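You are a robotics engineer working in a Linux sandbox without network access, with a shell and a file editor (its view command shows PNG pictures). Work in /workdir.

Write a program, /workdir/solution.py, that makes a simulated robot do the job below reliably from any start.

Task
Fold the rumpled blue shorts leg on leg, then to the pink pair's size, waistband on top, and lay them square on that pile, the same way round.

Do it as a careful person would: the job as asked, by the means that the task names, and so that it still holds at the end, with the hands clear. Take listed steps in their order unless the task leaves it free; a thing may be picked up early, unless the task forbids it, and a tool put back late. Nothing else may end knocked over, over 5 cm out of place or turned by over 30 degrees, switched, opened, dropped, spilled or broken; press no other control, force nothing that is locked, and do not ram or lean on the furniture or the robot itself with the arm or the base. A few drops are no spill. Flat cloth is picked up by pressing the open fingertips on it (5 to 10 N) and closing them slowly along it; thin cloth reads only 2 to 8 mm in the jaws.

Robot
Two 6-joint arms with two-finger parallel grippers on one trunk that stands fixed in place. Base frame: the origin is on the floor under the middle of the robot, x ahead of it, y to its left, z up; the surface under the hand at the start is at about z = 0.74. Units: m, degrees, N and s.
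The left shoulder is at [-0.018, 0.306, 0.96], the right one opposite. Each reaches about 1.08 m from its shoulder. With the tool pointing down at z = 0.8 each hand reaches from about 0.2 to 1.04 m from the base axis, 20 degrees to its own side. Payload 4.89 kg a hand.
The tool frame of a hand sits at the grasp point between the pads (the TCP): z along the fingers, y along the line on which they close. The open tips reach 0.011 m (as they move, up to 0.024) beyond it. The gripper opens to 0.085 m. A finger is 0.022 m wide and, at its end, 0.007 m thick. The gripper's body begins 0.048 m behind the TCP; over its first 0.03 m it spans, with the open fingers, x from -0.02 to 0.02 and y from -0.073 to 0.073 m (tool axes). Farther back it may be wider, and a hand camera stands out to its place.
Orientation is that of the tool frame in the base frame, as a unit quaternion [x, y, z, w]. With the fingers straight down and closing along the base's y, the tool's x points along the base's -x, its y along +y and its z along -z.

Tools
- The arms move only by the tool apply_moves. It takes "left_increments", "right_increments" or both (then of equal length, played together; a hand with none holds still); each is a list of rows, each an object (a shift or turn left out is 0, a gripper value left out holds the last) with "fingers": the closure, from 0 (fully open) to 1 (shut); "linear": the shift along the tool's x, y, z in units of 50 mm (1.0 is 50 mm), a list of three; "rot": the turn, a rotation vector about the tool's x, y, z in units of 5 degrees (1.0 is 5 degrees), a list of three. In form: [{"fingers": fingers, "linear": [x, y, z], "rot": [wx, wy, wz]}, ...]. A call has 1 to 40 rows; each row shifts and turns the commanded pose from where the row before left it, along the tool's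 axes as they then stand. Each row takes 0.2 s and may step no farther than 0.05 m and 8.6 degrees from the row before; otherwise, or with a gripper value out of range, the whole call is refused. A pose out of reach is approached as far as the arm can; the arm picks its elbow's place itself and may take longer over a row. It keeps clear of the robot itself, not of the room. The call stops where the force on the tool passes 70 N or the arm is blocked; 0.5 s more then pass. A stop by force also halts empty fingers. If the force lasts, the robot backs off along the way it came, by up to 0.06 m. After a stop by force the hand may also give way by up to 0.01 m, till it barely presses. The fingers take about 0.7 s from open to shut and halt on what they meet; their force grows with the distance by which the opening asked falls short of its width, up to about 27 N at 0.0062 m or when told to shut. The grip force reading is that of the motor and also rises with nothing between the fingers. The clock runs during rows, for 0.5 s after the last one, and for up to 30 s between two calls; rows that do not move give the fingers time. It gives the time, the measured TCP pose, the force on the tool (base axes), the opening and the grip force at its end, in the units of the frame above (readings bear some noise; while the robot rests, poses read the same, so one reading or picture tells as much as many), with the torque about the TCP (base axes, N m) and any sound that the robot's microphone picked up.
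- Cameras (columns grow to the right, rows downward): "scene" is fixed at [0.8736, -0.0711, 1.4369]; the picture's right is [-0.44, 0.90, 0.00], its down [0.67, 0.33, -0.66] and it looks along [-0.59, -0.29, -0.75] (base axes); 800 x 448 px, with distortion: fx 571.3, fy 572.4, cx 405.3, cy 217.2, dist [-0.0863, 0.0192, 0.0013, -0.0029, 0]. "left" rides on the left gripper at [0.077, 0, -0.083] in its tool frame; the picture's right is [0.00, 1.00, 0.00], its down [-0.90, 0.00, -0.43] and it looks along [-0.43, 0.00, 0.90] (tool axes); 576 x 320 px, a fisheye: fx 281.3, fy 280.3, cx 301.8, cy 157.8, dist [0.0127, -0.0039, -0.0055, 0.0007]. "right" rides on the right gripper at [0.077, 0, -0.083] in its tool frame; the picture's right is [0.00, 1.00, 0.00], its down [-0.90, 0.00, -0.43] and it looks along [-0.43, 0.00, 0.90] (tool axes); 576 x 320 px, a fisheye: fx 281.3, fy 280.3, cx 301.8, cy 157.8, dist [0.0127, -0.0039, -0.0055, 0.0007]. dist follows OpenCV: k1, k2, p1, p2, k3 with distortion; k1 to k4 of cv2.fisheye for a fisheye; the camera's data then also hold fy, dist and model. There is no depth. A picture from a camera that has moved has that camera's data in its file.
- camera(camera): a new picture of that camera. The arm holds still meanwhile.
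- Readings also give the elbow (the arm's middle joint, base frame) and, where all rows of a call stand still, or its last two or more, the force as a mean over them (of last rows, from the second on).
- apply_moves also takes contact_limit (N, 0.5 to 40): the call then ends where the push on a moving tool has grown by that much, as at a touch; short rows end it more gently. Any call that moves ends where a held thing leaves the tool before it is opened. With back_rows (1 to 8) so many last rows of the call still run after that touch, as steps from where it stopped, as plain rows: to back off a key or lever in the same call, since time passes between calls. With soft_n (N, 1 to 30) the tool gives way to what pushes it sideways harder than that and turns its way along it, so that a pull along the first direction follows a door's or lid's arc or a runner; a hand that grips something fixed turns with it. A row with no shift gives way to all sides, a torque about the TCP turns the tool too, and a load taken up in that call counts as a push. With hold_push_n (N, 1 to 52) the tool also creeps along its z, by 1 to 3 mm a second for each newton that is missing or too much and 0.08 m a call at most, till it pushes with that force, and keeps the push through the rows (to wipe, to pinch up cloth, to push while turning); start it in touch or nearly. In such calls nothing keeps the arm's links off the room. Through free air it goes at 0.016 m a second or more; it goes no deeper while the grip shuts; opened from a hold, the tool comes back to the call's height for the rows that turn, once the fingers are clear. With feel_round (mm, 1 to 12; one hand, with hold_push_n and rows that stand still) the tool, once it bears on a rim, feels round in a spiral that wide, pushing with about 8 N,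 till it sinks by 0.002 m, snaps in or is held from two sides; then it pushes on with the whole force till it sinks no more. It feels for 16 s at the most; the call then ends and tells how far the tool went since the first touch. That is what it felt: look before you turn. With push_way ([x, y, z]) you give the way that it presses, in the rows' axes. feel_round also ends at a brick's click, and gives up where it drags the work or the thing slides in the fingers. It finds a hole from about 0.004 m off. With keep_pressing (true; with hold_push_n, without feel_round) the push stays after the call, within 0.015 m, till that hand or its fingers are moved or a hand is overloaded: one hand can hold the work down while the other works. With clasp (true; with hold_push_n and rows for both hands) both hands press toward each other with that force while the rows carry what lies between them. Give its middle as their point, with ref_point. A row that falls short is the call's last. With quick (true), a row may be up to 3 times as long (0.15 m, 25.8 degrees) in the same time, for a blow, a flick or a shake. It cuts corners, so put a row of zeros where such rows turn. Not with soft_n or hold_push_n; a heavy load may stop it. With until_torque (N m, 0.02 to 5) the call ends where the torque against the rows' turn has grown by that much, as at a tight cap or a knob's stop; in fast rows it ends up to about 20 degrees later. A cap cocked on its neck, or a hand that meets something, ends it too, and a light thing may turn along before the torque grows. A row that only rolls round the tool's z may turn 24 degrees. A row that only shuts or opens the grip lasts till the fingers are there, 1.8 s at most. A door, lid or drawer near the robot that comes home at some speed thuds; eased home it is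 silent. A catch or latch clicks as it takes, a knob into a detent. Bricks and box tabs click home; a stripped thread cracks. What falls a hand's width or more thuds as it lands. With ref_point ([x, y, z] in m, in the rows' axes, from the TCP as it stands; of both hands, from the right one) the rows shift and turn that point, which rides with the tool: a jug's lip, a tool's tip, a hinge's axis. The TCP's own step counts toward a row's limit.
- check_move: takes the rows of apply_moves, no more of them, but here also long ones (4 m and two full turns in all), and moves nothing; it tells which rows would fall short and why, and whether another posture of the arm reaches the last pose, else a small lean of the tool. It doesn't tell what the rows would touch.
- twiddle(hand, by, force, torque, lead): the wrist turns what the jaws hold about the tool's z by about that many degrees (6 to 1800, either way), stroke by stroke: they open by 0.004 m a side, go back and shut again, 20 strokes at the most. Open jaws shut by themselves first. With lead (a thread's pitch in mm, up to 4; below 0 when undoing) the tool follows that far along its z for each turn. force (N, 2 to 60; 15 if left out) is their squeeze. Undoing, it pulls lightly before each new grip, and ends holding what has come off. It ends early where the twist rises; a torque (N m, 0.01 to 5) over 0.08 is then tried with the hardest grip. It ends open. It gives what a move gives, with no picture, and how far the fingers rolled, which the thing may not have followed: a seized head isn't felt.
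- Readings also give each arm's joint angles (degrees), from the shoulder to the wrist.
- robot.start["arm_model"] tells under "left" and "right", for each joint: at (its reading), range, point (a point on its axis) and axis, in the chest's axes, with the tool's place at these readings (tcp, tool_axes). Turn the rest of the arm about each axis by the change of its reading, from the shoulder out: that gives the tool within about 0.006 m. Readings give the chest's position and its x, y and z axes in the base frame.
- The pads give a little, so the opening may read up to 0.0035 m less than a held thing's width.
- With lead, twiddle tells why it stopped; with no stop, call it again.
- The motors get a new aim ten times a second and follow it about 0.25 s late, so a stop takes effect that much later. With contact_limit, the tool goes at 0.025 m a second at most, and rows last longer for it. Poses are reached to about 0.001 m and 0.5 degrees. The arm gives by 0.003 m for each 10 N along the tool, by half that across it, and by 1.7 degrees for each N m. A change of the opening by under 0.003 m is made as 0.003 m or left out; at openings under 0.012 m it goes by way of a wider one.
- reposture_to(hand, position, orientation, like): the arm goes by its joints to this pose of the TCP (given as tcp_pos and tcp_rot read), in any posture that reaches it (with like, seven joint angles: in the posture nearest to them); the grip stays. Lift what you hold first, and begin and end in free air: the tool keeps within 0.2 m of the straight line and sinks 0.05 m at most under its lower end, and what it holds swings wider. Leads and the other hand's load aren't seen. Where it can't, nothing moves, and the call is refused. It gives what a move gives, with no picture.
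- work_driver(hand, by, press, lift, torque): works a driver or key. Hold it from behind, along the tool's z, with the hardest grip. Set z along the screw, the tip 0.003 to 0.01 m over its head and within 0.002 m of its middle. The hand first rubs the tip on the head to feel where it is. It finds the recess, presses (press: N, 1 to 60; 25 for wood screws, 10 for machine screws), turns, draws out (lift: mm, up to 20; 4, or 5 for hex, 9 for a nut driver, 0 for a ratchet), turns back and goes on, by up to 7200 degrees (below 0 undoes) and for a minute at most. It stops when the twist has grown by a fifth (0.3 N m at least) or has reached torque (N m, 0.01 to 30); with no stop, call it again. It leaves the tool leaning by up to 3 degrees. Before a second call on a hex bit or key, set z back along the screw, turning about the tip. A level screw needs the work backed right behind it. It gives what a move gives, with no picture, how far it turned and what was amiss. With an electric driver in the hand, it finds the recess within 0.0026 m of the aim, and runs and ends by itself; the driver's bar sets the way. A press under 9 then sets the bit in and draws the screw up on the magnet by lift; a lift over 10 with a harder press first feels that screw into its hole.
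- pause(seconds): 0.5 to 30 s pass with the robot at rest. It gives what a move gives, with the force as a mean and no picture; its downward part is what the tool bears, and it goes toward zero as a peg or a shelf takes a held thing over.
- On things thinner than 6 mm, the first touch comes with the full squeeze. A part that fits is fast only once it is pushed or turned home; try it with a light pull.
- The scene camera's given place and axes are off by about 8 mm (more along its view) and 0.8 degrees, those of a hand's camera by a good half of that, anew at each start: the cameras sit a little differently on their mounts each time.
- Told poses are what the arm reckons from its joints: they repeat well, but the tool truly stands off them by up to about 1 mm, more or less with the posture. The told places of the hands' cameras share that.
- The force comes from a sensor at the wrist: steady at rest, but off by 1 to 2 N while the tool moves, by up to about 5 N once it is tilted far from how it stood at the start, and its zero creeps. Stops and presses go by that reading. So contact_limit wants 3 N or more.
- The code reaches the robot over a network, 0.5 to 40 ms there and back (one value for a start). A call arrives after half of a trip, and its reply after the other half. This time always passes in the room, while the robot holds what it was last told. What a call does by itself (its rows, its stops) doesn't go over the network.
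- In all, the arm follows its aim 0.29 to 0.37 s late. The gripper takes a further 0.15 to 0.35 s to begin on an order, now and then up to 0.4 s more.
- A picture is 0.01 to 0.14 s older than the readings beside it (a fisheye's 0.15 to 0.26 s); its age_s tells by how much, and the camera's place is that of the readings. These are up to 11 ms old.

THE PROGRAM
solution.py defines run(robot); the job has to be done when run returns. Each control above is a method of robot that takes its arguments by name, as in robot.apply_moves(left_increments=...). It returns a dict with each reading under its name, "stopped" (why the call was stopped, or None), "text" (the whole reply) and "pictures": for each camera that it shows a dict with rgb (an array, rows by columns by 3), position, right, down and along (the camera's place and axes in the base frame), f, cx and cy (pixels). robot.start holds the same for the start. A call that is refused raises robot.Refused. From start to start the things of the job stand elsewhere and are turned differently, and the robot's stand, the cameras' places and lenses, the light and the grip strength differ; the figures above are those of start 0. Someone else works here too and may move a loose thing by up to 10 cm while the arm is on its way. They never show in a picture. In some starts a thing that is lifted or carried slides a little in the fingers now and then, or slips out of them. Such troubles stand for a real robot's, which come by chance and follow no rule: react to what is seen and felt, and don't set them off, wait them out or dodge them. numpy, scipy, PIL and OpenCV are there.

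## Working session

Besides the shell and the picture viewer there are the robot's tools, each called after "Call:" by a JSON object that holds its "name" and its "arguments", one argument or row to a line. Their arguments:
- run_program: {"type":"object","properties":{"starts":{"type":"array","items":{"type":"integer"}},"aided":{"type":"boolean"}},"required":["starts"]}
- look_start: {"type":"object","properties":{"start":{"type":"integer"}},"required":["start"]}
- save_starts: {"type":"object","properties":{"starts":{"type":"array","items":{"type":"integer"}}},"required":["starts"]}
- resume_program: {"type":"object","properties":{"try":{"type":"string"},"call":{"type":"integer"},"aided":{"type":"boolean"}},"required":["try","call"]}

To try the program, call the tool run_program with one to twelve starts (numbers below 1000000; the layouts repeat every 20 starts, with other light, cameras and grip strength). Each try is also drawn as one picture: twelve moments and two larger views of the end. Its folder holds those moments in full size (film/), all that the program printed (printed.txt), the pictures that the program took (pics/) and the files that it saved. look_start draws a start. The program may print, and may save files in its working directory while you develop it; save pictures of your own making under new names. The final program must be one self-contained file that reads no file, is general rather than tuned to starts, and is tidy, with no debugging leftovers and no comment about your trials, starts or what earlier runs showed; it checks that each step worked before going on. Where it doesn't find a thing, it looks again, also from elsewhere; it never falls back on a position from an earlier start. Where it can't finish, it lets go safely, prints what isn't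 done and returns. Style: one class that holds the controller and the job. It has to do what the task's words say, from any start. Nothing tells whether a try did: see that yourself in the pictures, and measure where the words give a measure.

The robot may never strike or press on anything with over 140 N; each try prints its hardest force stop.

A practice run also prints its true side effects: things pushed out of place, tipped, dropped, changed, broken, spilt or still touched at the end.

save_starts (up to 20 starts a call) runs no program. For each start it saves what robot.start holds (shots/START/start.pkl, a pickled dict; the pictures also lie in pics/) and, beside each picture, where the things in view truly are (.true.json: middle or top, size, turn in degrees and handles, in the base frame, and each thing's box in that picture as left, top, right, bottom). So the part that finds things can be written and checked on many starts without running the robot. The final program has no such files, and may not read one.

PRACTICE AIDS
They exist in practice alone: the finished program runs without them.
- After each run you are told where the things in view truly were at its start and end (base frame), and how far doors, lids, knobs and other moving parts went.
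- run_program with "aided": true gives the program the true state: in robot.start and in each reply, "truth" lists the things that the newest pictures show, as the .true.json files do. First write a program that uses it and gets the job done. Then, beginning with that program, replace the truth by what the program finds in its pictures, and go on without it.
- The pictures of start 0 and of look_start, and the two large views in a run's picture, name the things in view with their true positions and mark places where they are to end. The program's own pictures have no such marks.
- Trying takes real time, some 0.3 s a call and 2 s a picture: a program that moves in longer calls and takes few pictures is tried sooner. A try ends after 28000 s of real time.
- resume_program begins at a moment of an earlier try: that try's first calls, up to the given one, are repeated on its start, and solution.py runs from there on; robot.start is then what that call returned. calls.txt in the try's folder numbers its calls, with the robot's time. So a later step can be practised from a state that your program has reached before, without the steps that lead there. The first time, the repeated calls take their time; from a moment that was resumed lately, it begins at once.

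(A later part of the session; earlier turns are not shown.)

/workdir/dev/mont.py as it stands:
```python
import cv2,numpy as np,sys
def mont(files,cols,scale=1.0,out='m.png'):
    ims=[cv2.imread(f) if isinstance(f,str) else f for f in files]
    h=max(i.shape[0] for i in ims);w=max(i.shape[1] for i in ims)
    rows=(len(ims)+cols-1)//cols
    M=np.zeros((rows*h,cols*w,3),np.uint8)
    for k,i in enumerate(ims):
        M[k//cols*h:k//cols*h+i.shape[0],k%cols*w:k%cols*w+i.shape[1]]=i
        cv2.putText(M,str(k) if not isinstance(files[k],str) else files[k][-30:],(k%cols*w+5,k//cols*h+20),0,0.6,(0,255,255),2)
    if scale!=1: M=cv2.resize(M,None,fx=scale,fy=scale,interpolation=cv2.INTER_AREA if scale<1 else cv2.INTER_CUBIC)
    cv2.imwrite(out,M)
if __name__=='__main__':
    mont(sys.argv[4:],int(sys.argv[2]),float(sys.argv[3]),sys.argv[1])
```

View /workdir/dev/m1.png

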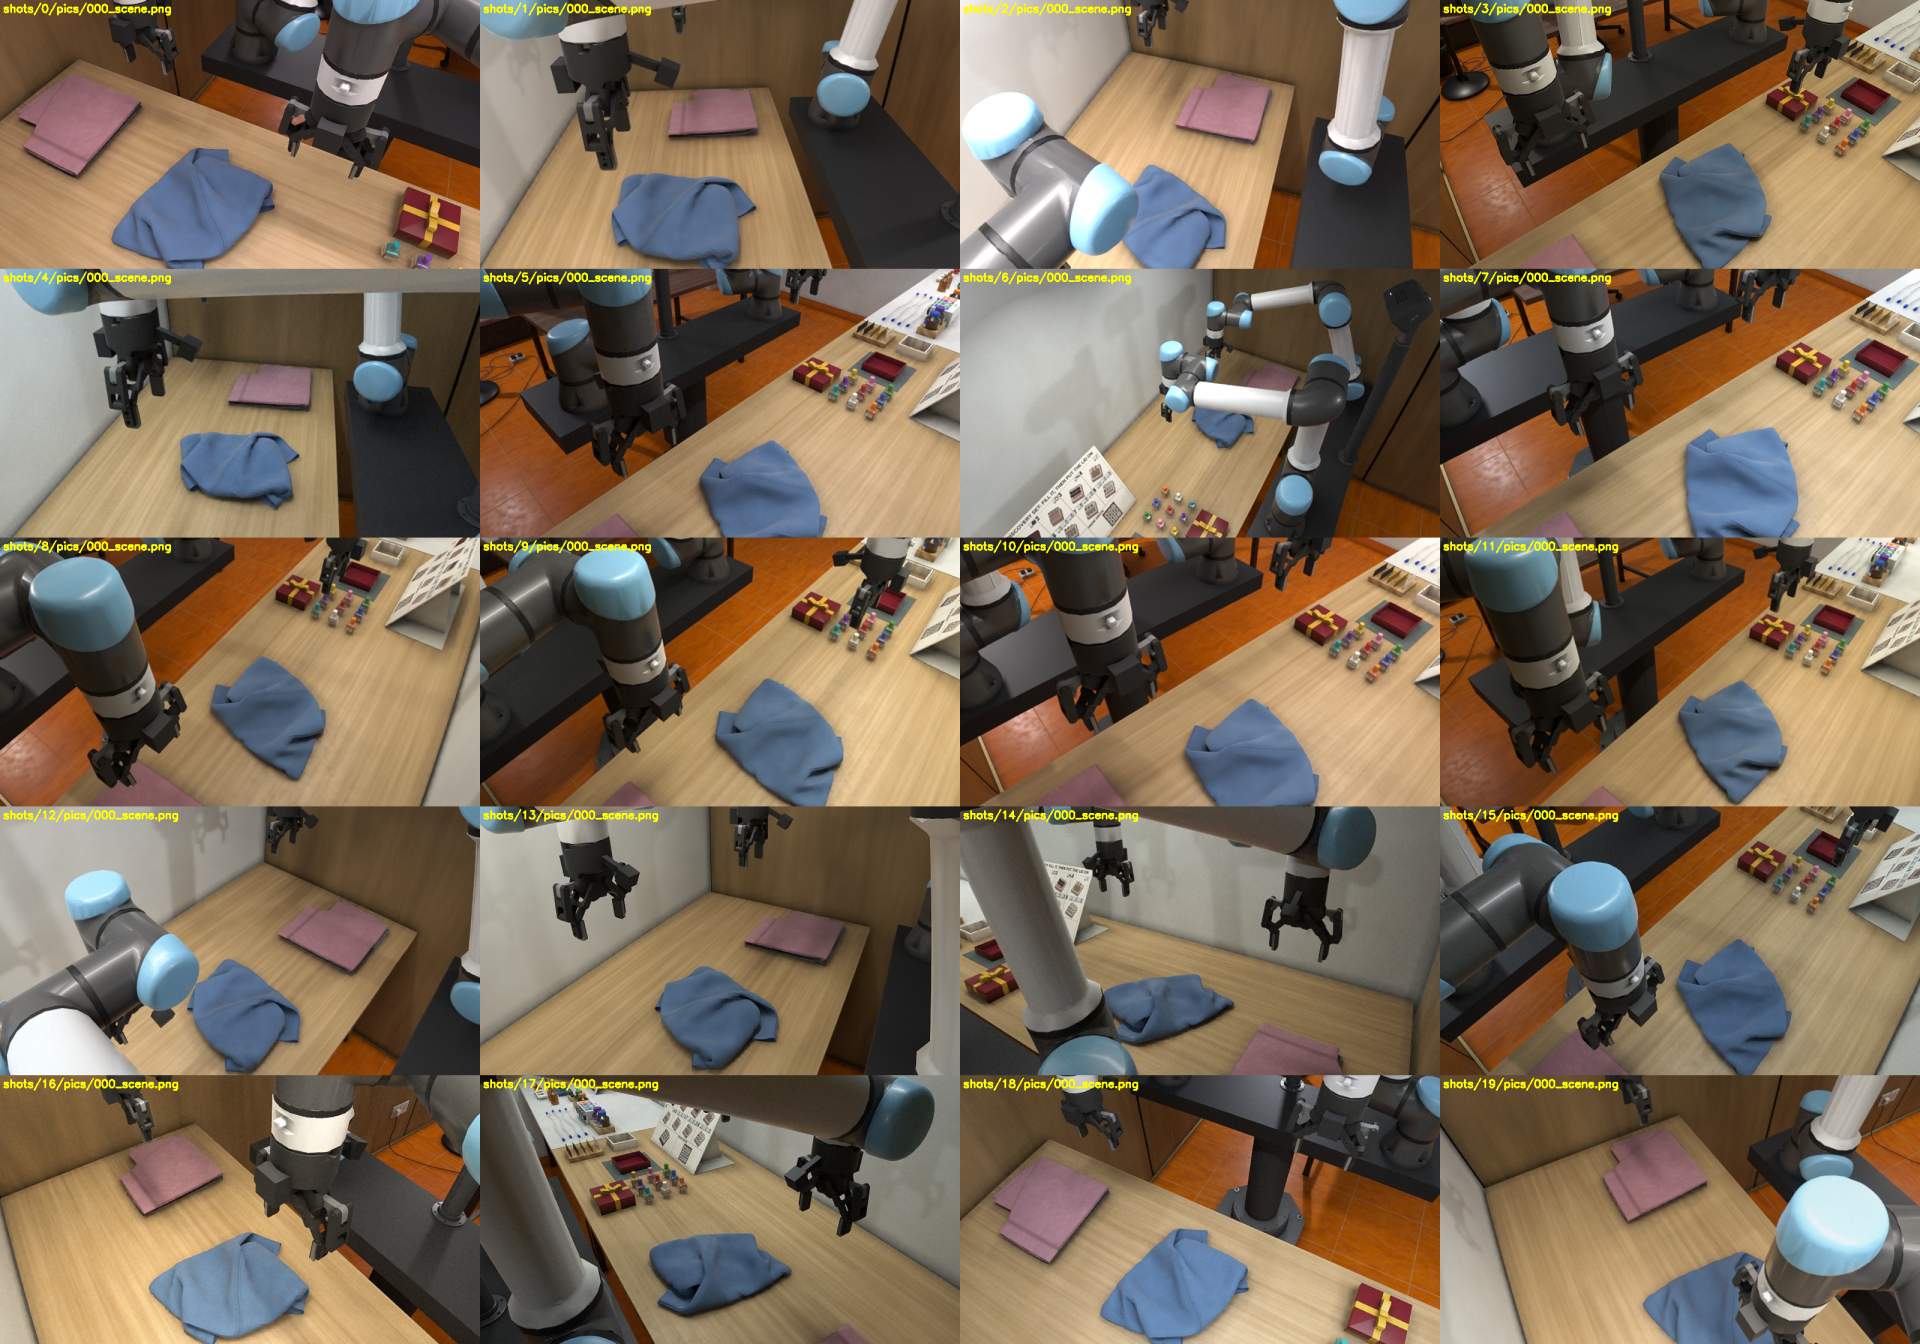

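View /workdir/dev/m2.png

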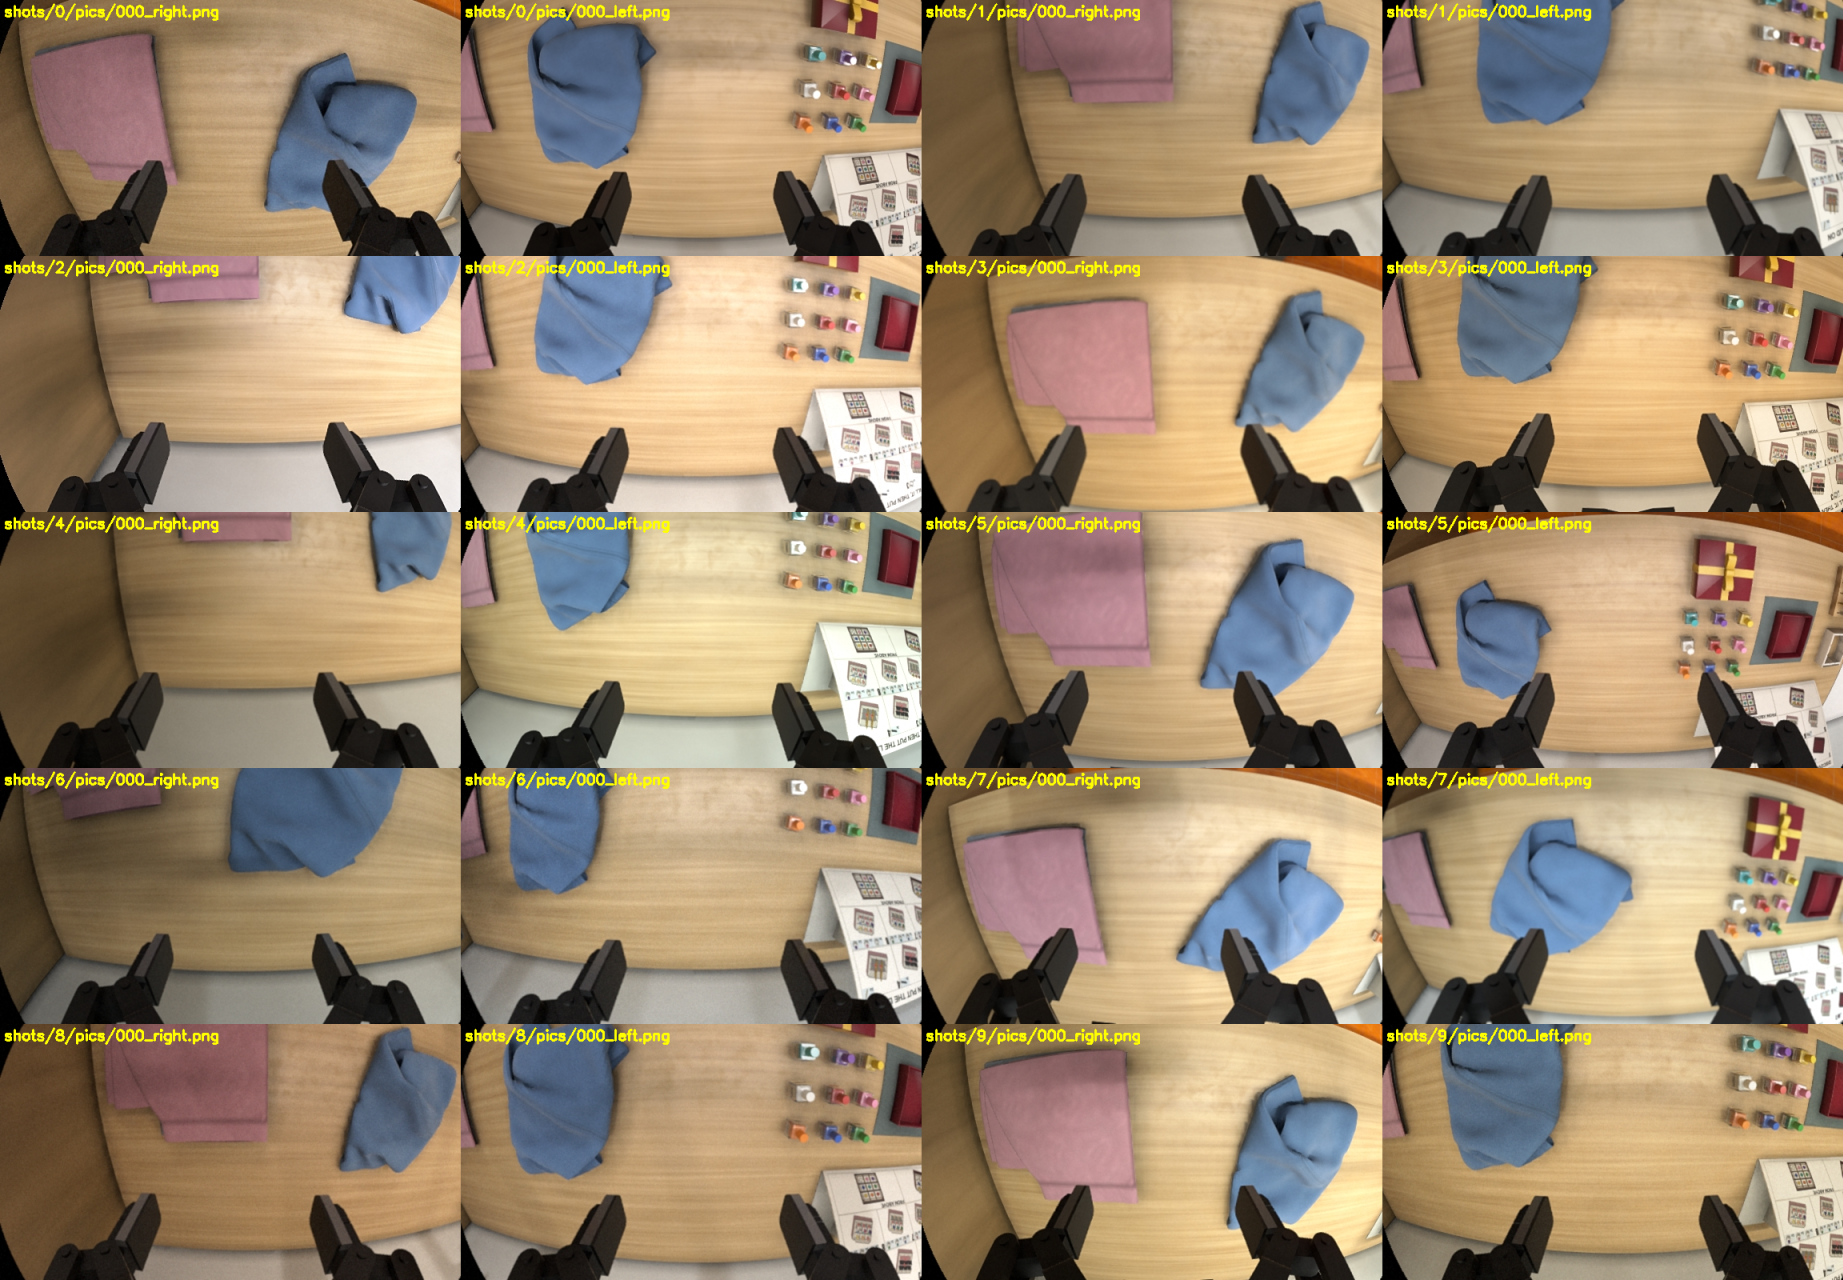

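```bash
cd /workdir; cat > dev/geo.py <<'E'
import numpy as np,cv2,json,pickle
def project(pic,P):
    d=np.asarray(P,float)-np.asarray(pic['position'])
    x=d@np.asarray(pic['right']);y=d@np.asarray(pic['down']);z=d@np.asarray(pic['along'])
    k=np.asarray(pic.get('dist',[0]*5))
    if pic.get('model')=='fisheye':
        r=np.hypot(x,y)+1e-12;t=np.arctan2(r,z);t2=t*t
        td=t*(1+t2*(k[0]+t2*(k[1]+t2*(k[2]+t2*k[3]))))
        a,b=x/r*td,y/r*td;ok=t<1.05
    else:
        ok=z>0.05;z=np.where(ok,z,1);a0,b0=x/z,y/z;r2=a0*a0+b0*b0
        g=1+r2*(k[0]+r2*(k[1]+r2*k[4]))
        a=a0*g+2*k[2]*a0*b0+k[3]*(r2+2*a0*a0);b=b0*g+k[2]*(r2+2*b0*b0)+2*k[3]*a0*b0
        ok&=r2<1.2
    u=pic['f']*a+pic['cx'];v=pic.get('fy',pic['f'])*b+pic['cy']
    h,w=pic['rgb'].shape[:2]
    return u,v,ok&(u>=0)&(u<=w-1)&(v>=0)&(v<=h-1)
def ortho(pic,x0,x1,y0,y1,z,res=0.001):
    # up = +x, left = +y
    xs=np.arange(x1,x0,-res);ys=np.arange(y1,y0,-res)
    X,Y=np.meshgrid(xs,ys,indexing='ij')
    u,v,ok=project(pic,np.stack([X,Y,np.full_like(X,z)],-1))
    im=cv2.remap(pic['rgb'],u.astype(np.float32),v.astype(np.float32),cv2.INTER_CUBIC)
    im[~ok]=0
    return im
def grid(im,x0,x1,y0,y1,res=0.001,step=0.1):
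    im=im.copy()
    for x in np.arange(np.ceil(x0/step)*step,x1,step):
        r=int(round((x1-x)/res));im[min(r,im.shape[0]-1),::4]=255;cv2.putText(im,f'{x:.2f}',(2,r-2),0,0.4,(255,255,0),1)
    for y in np.arange(np.ceil(y0/step)*step,y1,step):
        c=int(round((y1-y)/res));im[::4,min(c,im.shape[1]-1)]=255;cv2.putText(im,f'{y:.2f}',(c+2,12),0,0.4,(255,255,0),1)
    return im
def load(png):
    p=json.load(open(png[:-4]+'.json'));p['rgb']=cv2.imread(png)[:,:,::-1].copy();return p
def save(f,im): cv2.imwrite(f,np.ascontiguousarray(im[:,:,::-1]))
E
cd dev; python3 -c "
from geo import *
s=pickle.load(open('../shots/18/start.pkl','rb'))
t=json.load(open('../shots/18/pics/000_scene.true.json'))['things'][0]
b=(0.45,1.25,-0.75,0.55)
im=grid(ortho(s['pictures']['scene'],*b,0.765),*b)
for i,c in enumerate(t['own_corners']+[t['neck']]):
    p=(int((b[3]-c[1])*1000),int((b[1]-c[0])*1000));cv2.circle(im,p,4,(255,0,0),-1);cv2.putText(im,str(i),p,0,0.6,(255,255,0),2)
save('o.png',im)
ims=[]
for i,c in [(0,'scene'),(16,'scene'),(1,'scene'),(14,'scene'),(17,'scene'),(9,'scene'),(13,'scene'),(18,'scene'),(3,'scene')]:
    t=json.load(open(f'../shots/{i}/pics/000_scene.true.json'))['things']
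    t=[o for o in t if o['name']=='blue shorts'][0]['box']
    im=cv2.imread(f'../shots/{i}/pics/000_scene.png')[max(t[1]-5,0):t[3]+5,t[0]-5:t[2]+5]
    f=min(600/im.shape[1],440/im.shape[0])
    im=cv2.resize(im,None,fx=f,fy=f,interpolation=cv2.INTER_CUBIC)
    ims.append(np.clip(im*1.4,0,255).astype(np.uint8))
from mont import mont
mont(ims,3,1,'m1.png')
"
```

```text
(no output)
```

View /workdir/dev/o.png

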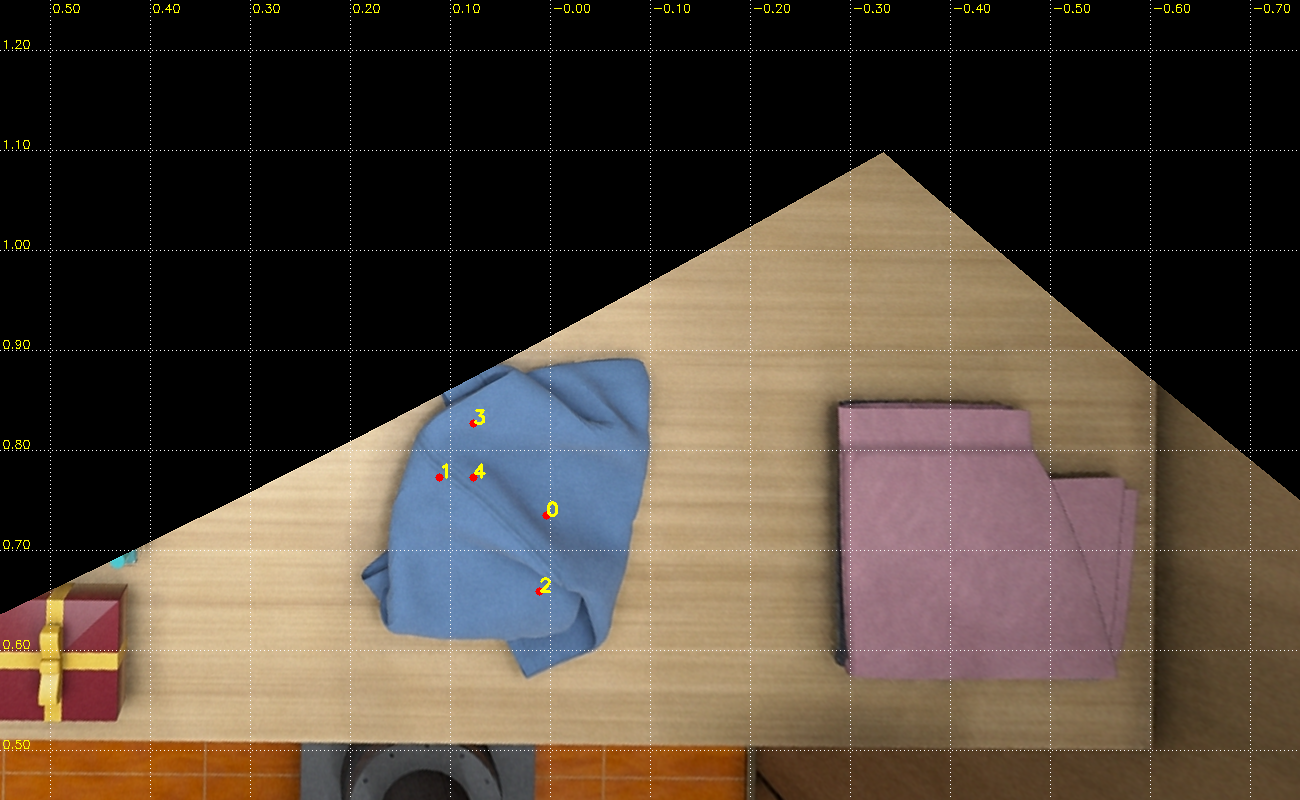

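View /workdir/dev/m1.png

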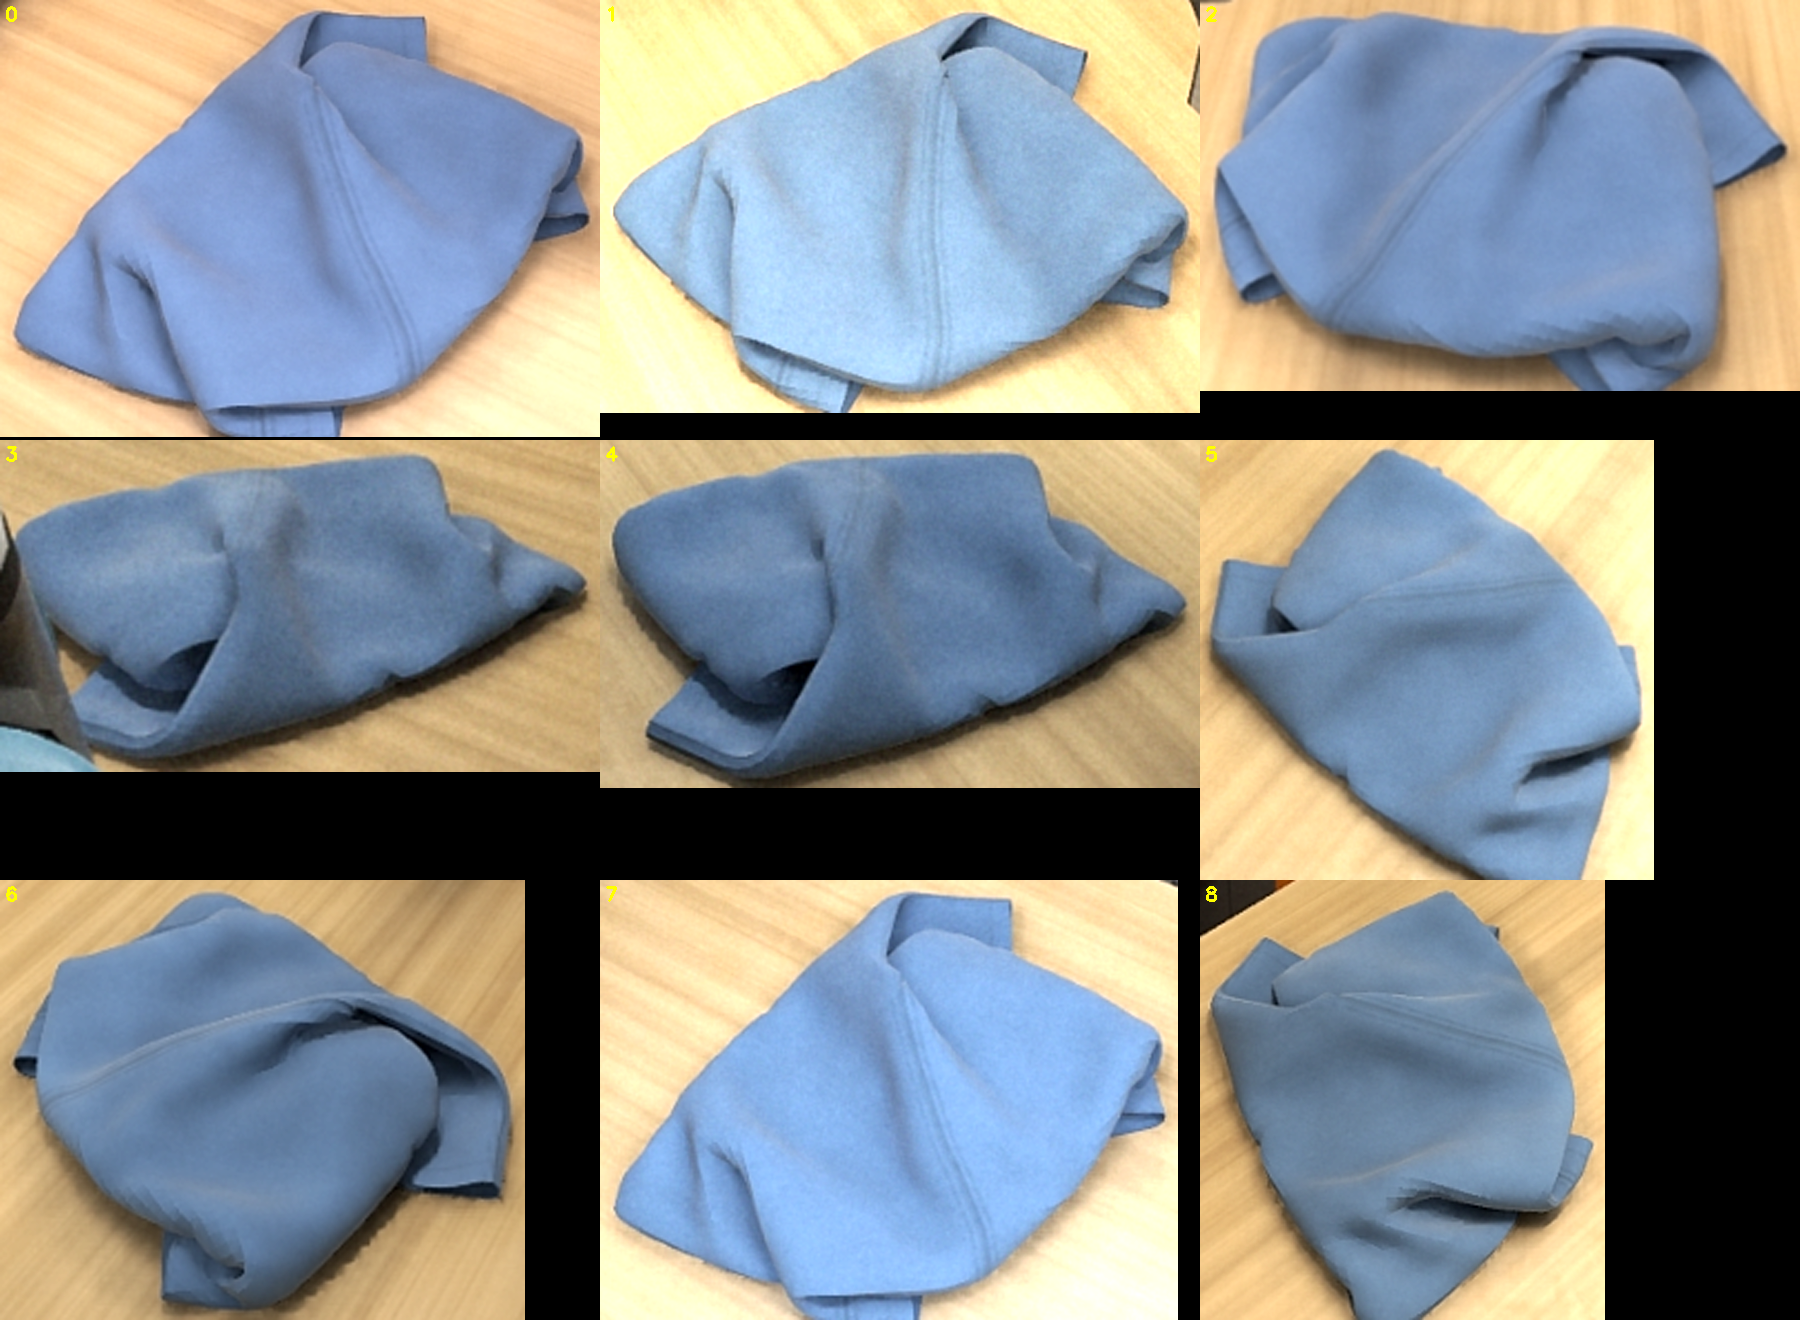

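```bash
cd /workdir
cat > dev/lib.py <<'E'
import time
import numpy as np, cv2
from scipy.spatial.transform import Rotation as Rot, Slerp
HANDS=('left','right')
DOWN=np.diag([-1.,1.,-1.])
def tool(yaw=0.,pitch=0.,roll=0.):
    """pitch>0: fingers point toward heading yaw; roll>0: fingers point to the heading's left"""
    return Rot.from_euler('ZYX',[yaw,-pitch,roll],degrees=True).as_matrix()@DOWN
class Base:
    def __init__(s,robot):
        s.robot=robot;s.state=robot.start;s.t0=time.time();s.n=0;s.truth=None
    def pose(s,h):
        return np.array(s.state[h+'_tcp_pos']),Rot.from_quat(s.state[h+'_tcp_rot']).as_matrix()
    def log(s,tag=''):
        st=s.state
        print(f"[{s.n} t={st['time']:.1f} real={time.time()-s.t0:.0f}] {tag} stop={st['stopped']}",*[f"| {h[0]} {st[h+'_tcp_pos']} F{st[h+'_ft_force']} w{st[h+'_grip_width']} g{st[h+'_grip_force']}" for h in HANDS])
    def play(s,paths,fingers=None,**opt):
        n=max(len(p) for p in paths.values())
        prev={h:s.pose(h) for h in paths}
        for a in range(0,n,40):
            args={}
            for h,path in paths.items():
                rows=[];p0,R0=prev[h]
                for k,(p,R) in enumerate(path[a:a+40]):
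                    row={'linear':(R0.T@(p-p0)/.05).tolist(),'rot':(Rot.from_matrix(R0.T@R).as_rotvec(degrees=True)/5).tolist()}
                    if fingers and h in fingers:
                        f=fingers[h];row['fingers']=float(f if np.isscalar(f) else f[a+k])
                    rows.append(row);p0,R0=p,R
                prev[h]=(p0,R0);args[h+'_increments']=rows
            s.state=s.robot.apply_moves(**args,**opt);s.n+=1;s.log(str(opt or ''))
            if s.state['stopped']: break
        return s.state
    def go(s,step=.045,turn=8.,fingers=None,opt={},**goals):
        """goals: hand=[(p,R or None),...] of equal length"""
        cur={h:s.pose(h) for h in goals};paths={h:[] for h in goals}
        for k in range(len(next(iter(goals.values())))):
            nxt={h:(np.array(g[k][0],float),cur[h][1] if g[k][1] is None else g[k][1]) for h,g in goals.items()}
            rv={h:Rot.from_matrix(cur[h][1].T@nxt[h][1]).as_rotvec() for h in goals}
            n=max(max(int(np.ceil(np.linalg.norm(nxt[h][0]-cur[h][0])/step)),int(np.ceil(np.degrees(np.linalg.norm(rv[h]))/turn)),1) for h in goals)
            for h in goals:
                paths[h]+=[(cur[h][0]+(nxt[h][0]-cur[h][0])*i/n,cur[h][1]@Rot.from_rotvec(rv[h]*i/n).as_matrix()) for i in range(1,n+1)]
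            cur=nxt
        return s.play(paths,fingers,**opt)
    def grip(s,hands,vals,**opt):
        s.state=s.robot.apply_moves(**{h+'_increments':[{'fingers':float(v)} for v in vals] for h in hands},**opt);s.n+=1;s.log(f'grip {vals[-1]} {opt}')
    def pic(s,c):
        r=s.robot.camera(camera=c);s.n+=1
        for o in r.get('truth',[]) or []:
            if o['name']=='blue shorts':
                s.truth=o;print('   pic',s.n,c,{k:v for k,v in o.items() if k not in('name','box')})
        return r['pictures'][c]
    def pinch(s,h,xy,R,width=.05,z=.74,force=7):
        f=1-width/.085
        s.go(fingers={h:f},**{h:[([*xy,z+.13],R),([*xy,z+.04],R)]})
        s.go(step=.005,opt=dict(contact_limit=5),**{h:[([*xy,z+.005],R)]})
        s.grip([h],[f]*3+list(np.linspace(f,1,10))+[1]*3,hold_push_n=force)
E
cat > dev/e1.py <<'E'
def run(robot):
    s=Base(robot)
    print(robot.start.keys())
    t=[o for o in robot.start['truth'] if o['name']=='blue shorts'][0]
    c=np.array(t['centre'][:2]);oc=np.array(t['own_corners'])[:,:2]
    d=oc[3]-oc[2];a=np.arctan2(d[1],d[0])-np.arctan2(.066,.168)
    M=np.array([[np.cos(a),-np.sin(a)],[np.sin(a),np.cos(a)]])
    g=c+M@np.array([.60-.738+.012,-.02-.023])
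    s.go(left=[([.45,.5,1.15],tool())],right=[([c[0],c[1]-.1,1.25],tool(0,-25))])
    print(s.state['text'], s.state['pictures'].keys())
    s.pic('right')
    s.go(right=[([c[0],c[1],1.0],tool(0,-25))]);s.pic('right')
    s.go(right=[([.57,-.416,1.0],tool(0,-25))]);s.pic('right')
    s.pinch('right',g,tool(0));print(s.state['text']);s.pic('right');s.pic('scene')
    s.go(right=[([*g,.85],None)]);s.pic('right');s.pic('scene')
    s.go(right=[([*c,1.45],None)],left=[([c[0],c[1]+.45,1.05],tool(-90,60))]);s.pic('left');s.pic('scene');s.pic('right')
    s.state=robot.pause(seconds=2);s.log();s.pic('left')
E
cat dev/lib.py dev/e1.py > solution.py
```

```text
(no output)
```

Call:
{"name": "run_program", "arguments": {
  "starts": [9],
  "aided": true
}}

```text
start 9: the program ran to its end; ended at 25 s after 20 calls; force stops 0; side effects: sleep shorts is still touched; picture: runs/002_start9/film.png
truly, at the start (base frame, m): blue shorts middle [0.622, 0.051, 0.762], its own corners (two of the hem, then the upper outer ends) [[0.622, 0.031, 0.741], [0.645, 0.142, 0.741], [0.546, 0.028, 0.778], [0.703, 0.115, 0.741]], the middle of its top edge [0.649, 0.108, 0.741], 28% lying open; folded pink shorts middle [0.572, -0.416, 0.764], turned -89.0 degrees; orange miniature middle [0.683, 0.457, 0.768], turned -95.0 degrees; folded grey shorts middle [0.554, -0.431, 0.748], turned -91.0 degrees; white miniature middle [0.619, 0.457, 0.768], turned -84.0 degrees; teal miniature middle [0.555, 0.457, 0.768], turned -86.0 degrees; blue miniature middle [0.683, 0.521, 0.768], turned -87.0 degrees; red miniature middle [0.619, 0.521, 0.768], turned -89.0 degrees; purple miniature middle [0.555, 0.521, 0.768], turned -91.0 degrees; green miniature middle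 [0.683, 0.585, 0.768], turned -92.0 degrees; ribboned lid middle [0.452, 0.52, 0.769], turned 0.0 degrees; pink miniature middle [0.619, 0.585, 0.768], turned -94.0 degrees; yellow miniature middle [0.555, 0.585, 0.768], turned -96.0 degrees
truly, at the end (base frame, m): blue shorts middle [0.614, 0.039, 1.101], its own corners (two of the hem, then the upper outer ends) [[0.565, -0.037, 1.072], [0.609, 0.053, 1.048], [0.527, 0.011, 0.969], [0.699, 0.039, 0.876]], the middle of its top edge [0.598, 0.14, 0.971], 12% lying open; purple miniature middle [0.555, 0.521, 0.768], turned -91.0 degrees; red miniature middle [0.619, 0.521, 0.768], turned -89.0 degrees; teal miniature middle [0.555, 0.457, 0.768], turned -86.0 degrees; white miniature middle [0.619, 0.457, 0.768], turned -84.0 degrees; yellow miniature middle [0.555, 0.585, 0.768], turned -96.0 degrees; pink miniature middle [0.619, 0.585, 0.768], turned -94.0 degrees; blue miniature middle [0.683, 0.521, 0.768], turned -87.0 degrees; ribboned lid middle [0.452, 0.52, 0.769], turned 0.0 degrees; orange miniature middle [0.683, 0.457, 0.768], turned -95.0 degrees; green miniature middle [0.683, 0.585, 0.768], turned -92.0 degrees
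115, 0.742]], 'lies_open': 0.27, 'neck': [0.642, 0.103, 0.741]}
[12 t=19.3 real=49]  stop=None | l [0.4503, 0.5, 1.1498] F[0.5, -0.3, 0.1] w0.0853 g0.2 | r [0.502, -0.0081, 0.8475] F[1.0, -1.1, -1.3] w0.0036 g22.5
   pic 13 right {'centre': [0.611, 0.041, 0.772], 'corners': [[0.74, 0.139, 0.751], [0.505, 0.154, 0.753], [0.466, -0.008, 0.826], [0.781, -0.071, 0.748]], 'top_z': 0.85, 'own_corners': [[0.604, 0.021, 0.741], [0.629, 0.127, 0.741], [0.543, 0.022, 0.813], [0.703, 0.115, 0.742]], 'lies_open': 0.26, 'neck': [0.64, 0.099, 0.741]}
   pic 14 scene {'centre': [0.611, 0.041, 0.772], 'corners': [[0.74, 0.139, 0.751], [0.505, 0.154, 0.753], [0.466, -0.008, 0.826], [0.781, -0.071, 0.748]], 'top_z': 0.85, 'own_corners': [[0.604, 0.021, 0.741], [0.629, 0.127, 0.741], [0.543, 0.022, 0.813], [0.703, 0.115, 0.742]], 'lies_open': 0.26, 'neck': [0.64, 0.099, 0.741]}
[15 t=22.4 real=65]  stop=None | l [0.5853, 0.5009, 1.071] F[0.2, -1.0, -0.7] w0.0853 g0.0 | r [0.5882, 0.0351, 1.2902] F[-0.4, -0.3, -2.3] w0.0036 g22.6
   pic 16 left {'centre': [0.61, 0.032, 1.101], 'corners': [[0.694, 0.055, 0.9], [0.511, 0.092, 0.994], [0.508, -0.037, 1.103], [0.659, -0.045, 0.942]], 'top_z': 1.282, 'own_corners': [[0.556, -0.041, 1.075], [0.606, 0.044, 1.048], [0.517, 0.007, 0.972], [0.684, 0.017, 0.874]], 'lies_open': 0.11, 'neck': [0.596, 0.133, 0.968]}
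   pic 17 scene {'centre': [0.61, 0.033, 1.101], 'corners': [[0.696, 0.055, 0.9], [0.512, 0.093, 0.993], [0.508, -0.036, 1.102], [0.66, -0.045, 0.942]], 'top_z': 1.282, 'own_corners': [[0.557, -0.041, 1.075], [0.607, 0.044, 1.048], [0.518, 0.008, 0.972], [0.686, 0.017, 0.875]], 'lies_open': 0.12, 'neck': [0.598, 0.133, 0.968]}
   pic 18 right {'centre': [0.611, 0.033, 1.101], 'corners': [[0.697, 0.056, 0.901], [0.514, 0.094, 0.993], [0.508, -0.035, 1.102], [0.661, -0.044, 0.942]], 'top_z': 1.282, 'own_corners': [[0.557, -0.04, 1.075], [0.608, 0.045, 1.048], [0.518, 0.009, 0.971], [0.688, 0.017, 0.875]], 'lies_open': 0.12, 'neck': [0.599, 0.133, 0.968]}
[18 t=25.0 real=77]  stop=None | l [0.5853, 0.5009, 1.0708] F[-0.1, -1.1, -0.6] w0.0853 g0.1 | r [0.5884, 0.0353, 1.2901] F[0.0, -0.4, -2.1] w0.0036 g23.0
   pic 19 left {'centre': [0.614, 0.039, 1.101], 'corners': [[0.706, 0.075, 0.903], [0.515, 0.095, 0.993], [0.516, -0.037, 1.098], [0.67, -0.026, 0.939]], 'top_z': 1.282, 'own_corners': [[0.565, -0.037, 1.072], [0.609, 0.053, 1.048], [0.527, 0.011, 0.969], [0.699, 0.038, 0.876]], 'lies_open': 0.12, 'neck': [0.598, 0.14, 0.97]}
```

```bash
cd /workdir; ls runs runs/002_start9 runs/002_start9/pics; cut -c1-220 runs/002_start9/printed.txt | grep -v "   pic" | head -70; cat runs/002_start9/calls.txt | cut -c1-200
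```

```text
runs:
002_start9

runs/002_start9:
calls.txt
film
film.png
pics
printed.txt
solution.py

runs/002_start9/pics:
000_left.json
000_left.png
000_right.json
000_right.png
000_scene.json
000_scene.png
002_right.json
002_right.png
004_right.json
004_right.png
007_right.json
007_right.png
012_right.json
012_right.png
013_scene.json
013_scene.png
015_right.json
015_right.png
016_scene.json
016_scene.png
018_left.json
018_left.png
019_scene.json
019_scene.png
020_right.json
020_right.png
022_left.json
022_left.png
dict_keys(['stopped', 'text', 'time', 'left_tcp_pos', 'left_tcp_rot', 'left_ft_force', 'left_ft_torque', 'left_grip_width', 'left_grip_force', 'left_joint angles', 'left_elbow', 'right_tcp_pos', 'right_tcp_rot', 'right_f
[1 t=2.5 real=1]  stop=None | l [0.45, 0.4997, 1.1499] F[0.2, 0.2, 0.0] w0.0853 g0.1 | r [0.61, -0.0663, 1.2233] F[-1.5, -0.9, 0.0] w0.0853 g0.0
time: 2.5
left_tcp_pos: [0.45, 0.4997, 1.1499]
left_tcp_rot: [0.0, 1.0, -0.001, 0.001]
left_ft_force: [0.2, 0.2, 0.0]
left_ft_torque: [-0.03, 0.04, 0.01]
left_grip_width: 0.0853
left_grip_force: 0.1
left_joint angles: [-31.3, -15.9, 0.0, 102.6, 86.7, 89.9, -31.3]
left_elbow: [-0.0361, 0.3531, 1.3687]
right_tcp_pos: [0.61, -0.0663, 1.2233]
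right_tcp_rot: [-0.001, 0.982, -0.002, -0.191]
right_ft_force: [-1.5, -0.9, 0.0]
right_ft_torque: [0.13, -0.22, -0.05]
right_grip_width: 0.0853
right_grip_force: 0.0
right_joint angles: [18.4, 48.9, 0.0, 2.6, 30.4, 83.4, 17.1]
right_elbow: [0.3621, -0.312, 1.239]
right hand out of reach, approached as far as the arm can: row 8 (row 8: joint 3 at its end (1 is at the shoulder); short by 0.034 m and 3.0 degrees)
left joints allow a turn about the tool's z of: [140.0, -200.0]
right joints allow a turn about the tool's z of: [150.0, -190.0]
chest position: [-0.0001, -0.0001, 0.9599]
chest axes: [[1.0, 0.0001, 0.0002], [-0.0001, 1.0, 0.0], [-0.0002, 0.0, 1.0]] dict_keys([])
[3 t=4.5 real=4]  stop=None | l [0.4504, 0.4999, 1.1498] F[0.3, -0.1, -0.3] w0.0853 g0.1 | r [0.6221, 0.052, 1.0005] F[-0.8, -0.9, -0.7] w0.0853 g0.2
[5 t=7.6 real=7]  stop=None | l [0.4505, 0.4997, 1.1498] F[0.2, -0.2, 0.0] w0.0853 g0.1 | r [0.5697, -0.4166, 0.9983] F[-1.8, -0.9, -0.3] w0.0853 g0.1
[7 t=10.7 real=11]  stop=None | l [0.4502, 0.5001, 1.1498] F[0.5, 0.1, 0.0] w0.0853 g0.0 | r [0.5038, -0.0081, 0.78] F[0.2, -0.4, 1.1] w0.0504 g0.1
[8 t=12.4 real=17] {'contact_limit': 5} stop=stopped in row 6 (right hand): the force on the tool changed by as much as was asked; the commanded pose now lies on the row's line, as far along as the tool got | l [0.4503, 
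[9 t=18.1 real=43] grip 1 {'hold_push_n': 7} stop=None | l [0.4502, 0.5, 1.1498] F[0.0, -0.3, 0.4] w0.0853 g0.0 | r [0.5039, -0.0081, 0.7676] F[0.5, -0.8, 7.6] w0.0041 g22.8
time: 18.1
left_tcp_pos: [0.4502, 0.5, 1.1498]
left_tcp_rot: [0.0, 1.0, 0.0, 0.0]
left_ft_force: [0.0, -0.3, 0.4]
left_mean force: [0.3, -0.21, 0.24]
left_ft_torque: [0.05, 0.0, 0.0]
left_grip_width: 0.0853
left_grip_force: 0.0
left_joint angles: [-31.3, -15.9, 0.0, 102.5, 86.7, 90.0, -31.3]
left_elbow: [-0.0361, 0.3539, 1.3691]
right_tcp_pos: [0.5039, -0.0081, 0.7676]
right_tcp_rot: [0.001, 1.0, 0.001, 0.0]
right_ft_force: [0.5, -0.8, 7.6]
right_mean force: [0.62, -0.29, 7.27]
right_ft_torque: [0.03, 0.11, -0.02]
right_grip_width: 0.0041
right_grip_force: 22.8
right_joint angles: [30.0, 34.3, 0.0, 105.9, 140.3, 89.9, 30.1]
right_elbow: [0.2641, -0.294, 1.3111]
right joints allow a turn about the tool's z of: [140.0, -200.0]
chest position: [-0.0, -0.0001, 0.9599]
chest axes: [[1.0, 0.0, 0.0001], [0.0, 1.0, 0.0], [-0.0001, 0.0, 1.0]]
[12 t=19.3 real=49]  stop=None | l [0.4503, 0.5, 1.1498] F[0.5, -0.3, 0.1] w0.0853 g0.2 | r [0.502, -0.0081, 0.8475] F[1.0, -1.1, -1.3] w0.0036 g22.5
[15 t=22.4 real=65]  stop=None | l [0.5853, 0.5009, 1.071] F[0.2, -1.0, -0.7] w0.0853 g0.0 | r [0.5882, 0.0351, 1.2902] F[-0.4, -0.3, -2.3] w0.0036 g22.6
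[18 t=25.0 real=77]  stop=None | l [0.5853, 0.5009, 1.0708] F[-0.1, -1.1, -0.6] w0.0853 g0.1 | r [0.5884, 0.0353, 1.2901] F[0.0, -0.4, -2.1] w0.0036 g23.0
1 2.5 s apply_moves
2 2.5 s camera
3 4.5 s apply_moves
4 4.5 s camera
5 7.6 s apply_moves
6 7.6 s camera
7 10.7 s apply_moves
8 12.4 s apply_moves
9 18.1 s apply_moves
10 18.1 s camera
11 18.2 s camera
12 19.3 s apply_moves
13 19.3 s camera
14 19.3 s camera
15 22.4 s apply_moves
16 22.4 s camera
17 22.5 s camera
18 22.5 s camera
19 25.0 s pause
20 25.0 s camera
```

View /workdir/runs/002_start9/film.png

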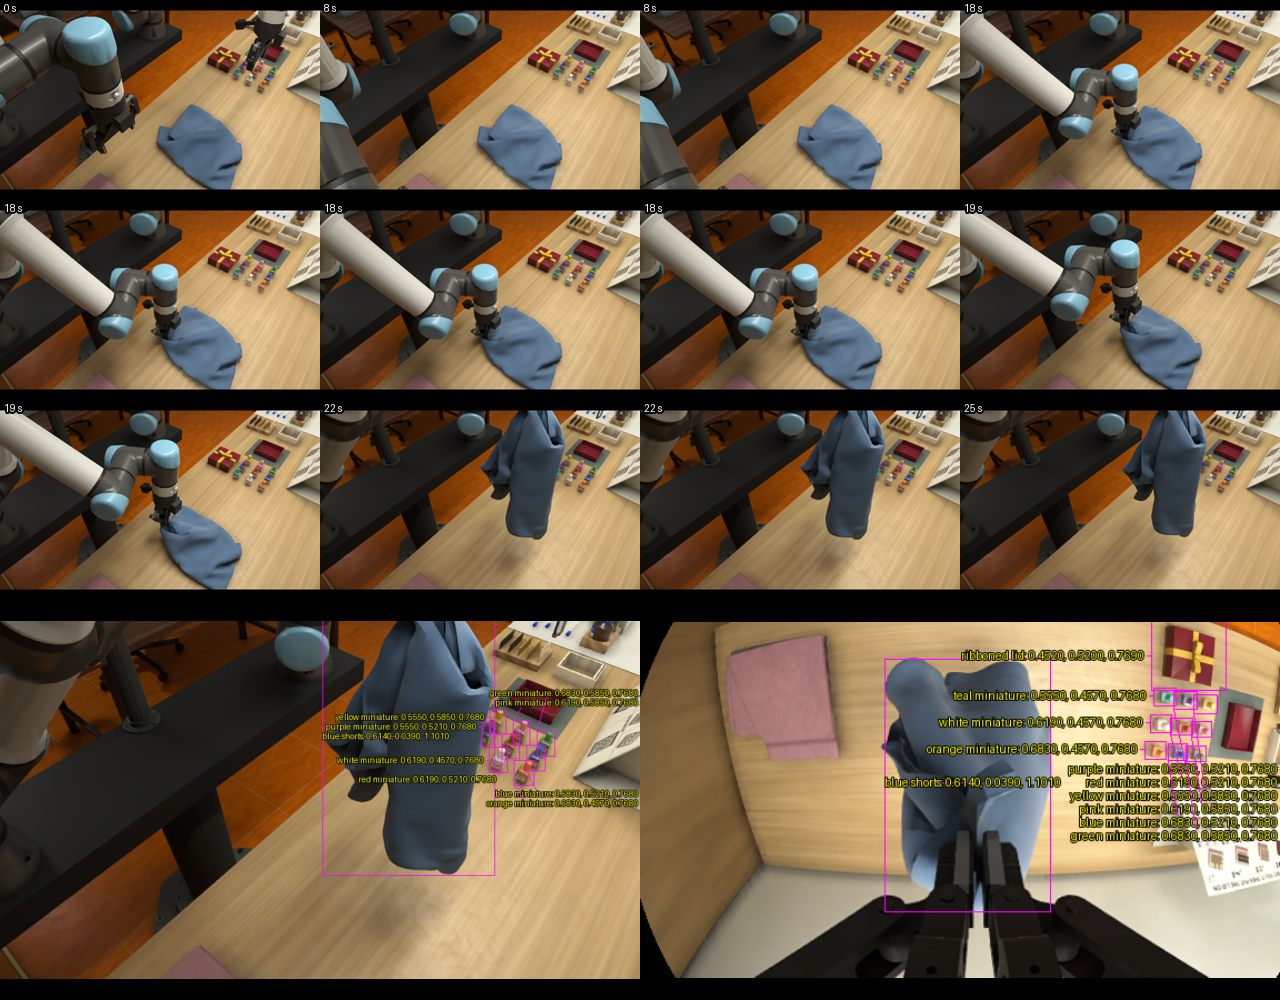

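```bash
cd /workdir/runs/002_start9/pics; python3 ../../../dev/mont.py ../../../dev/m1.png 2 1.5 002_right.png 004_right.png 007_right.png 012_right.png 015_right.png 022_left.png
```

```text
(no output)
```

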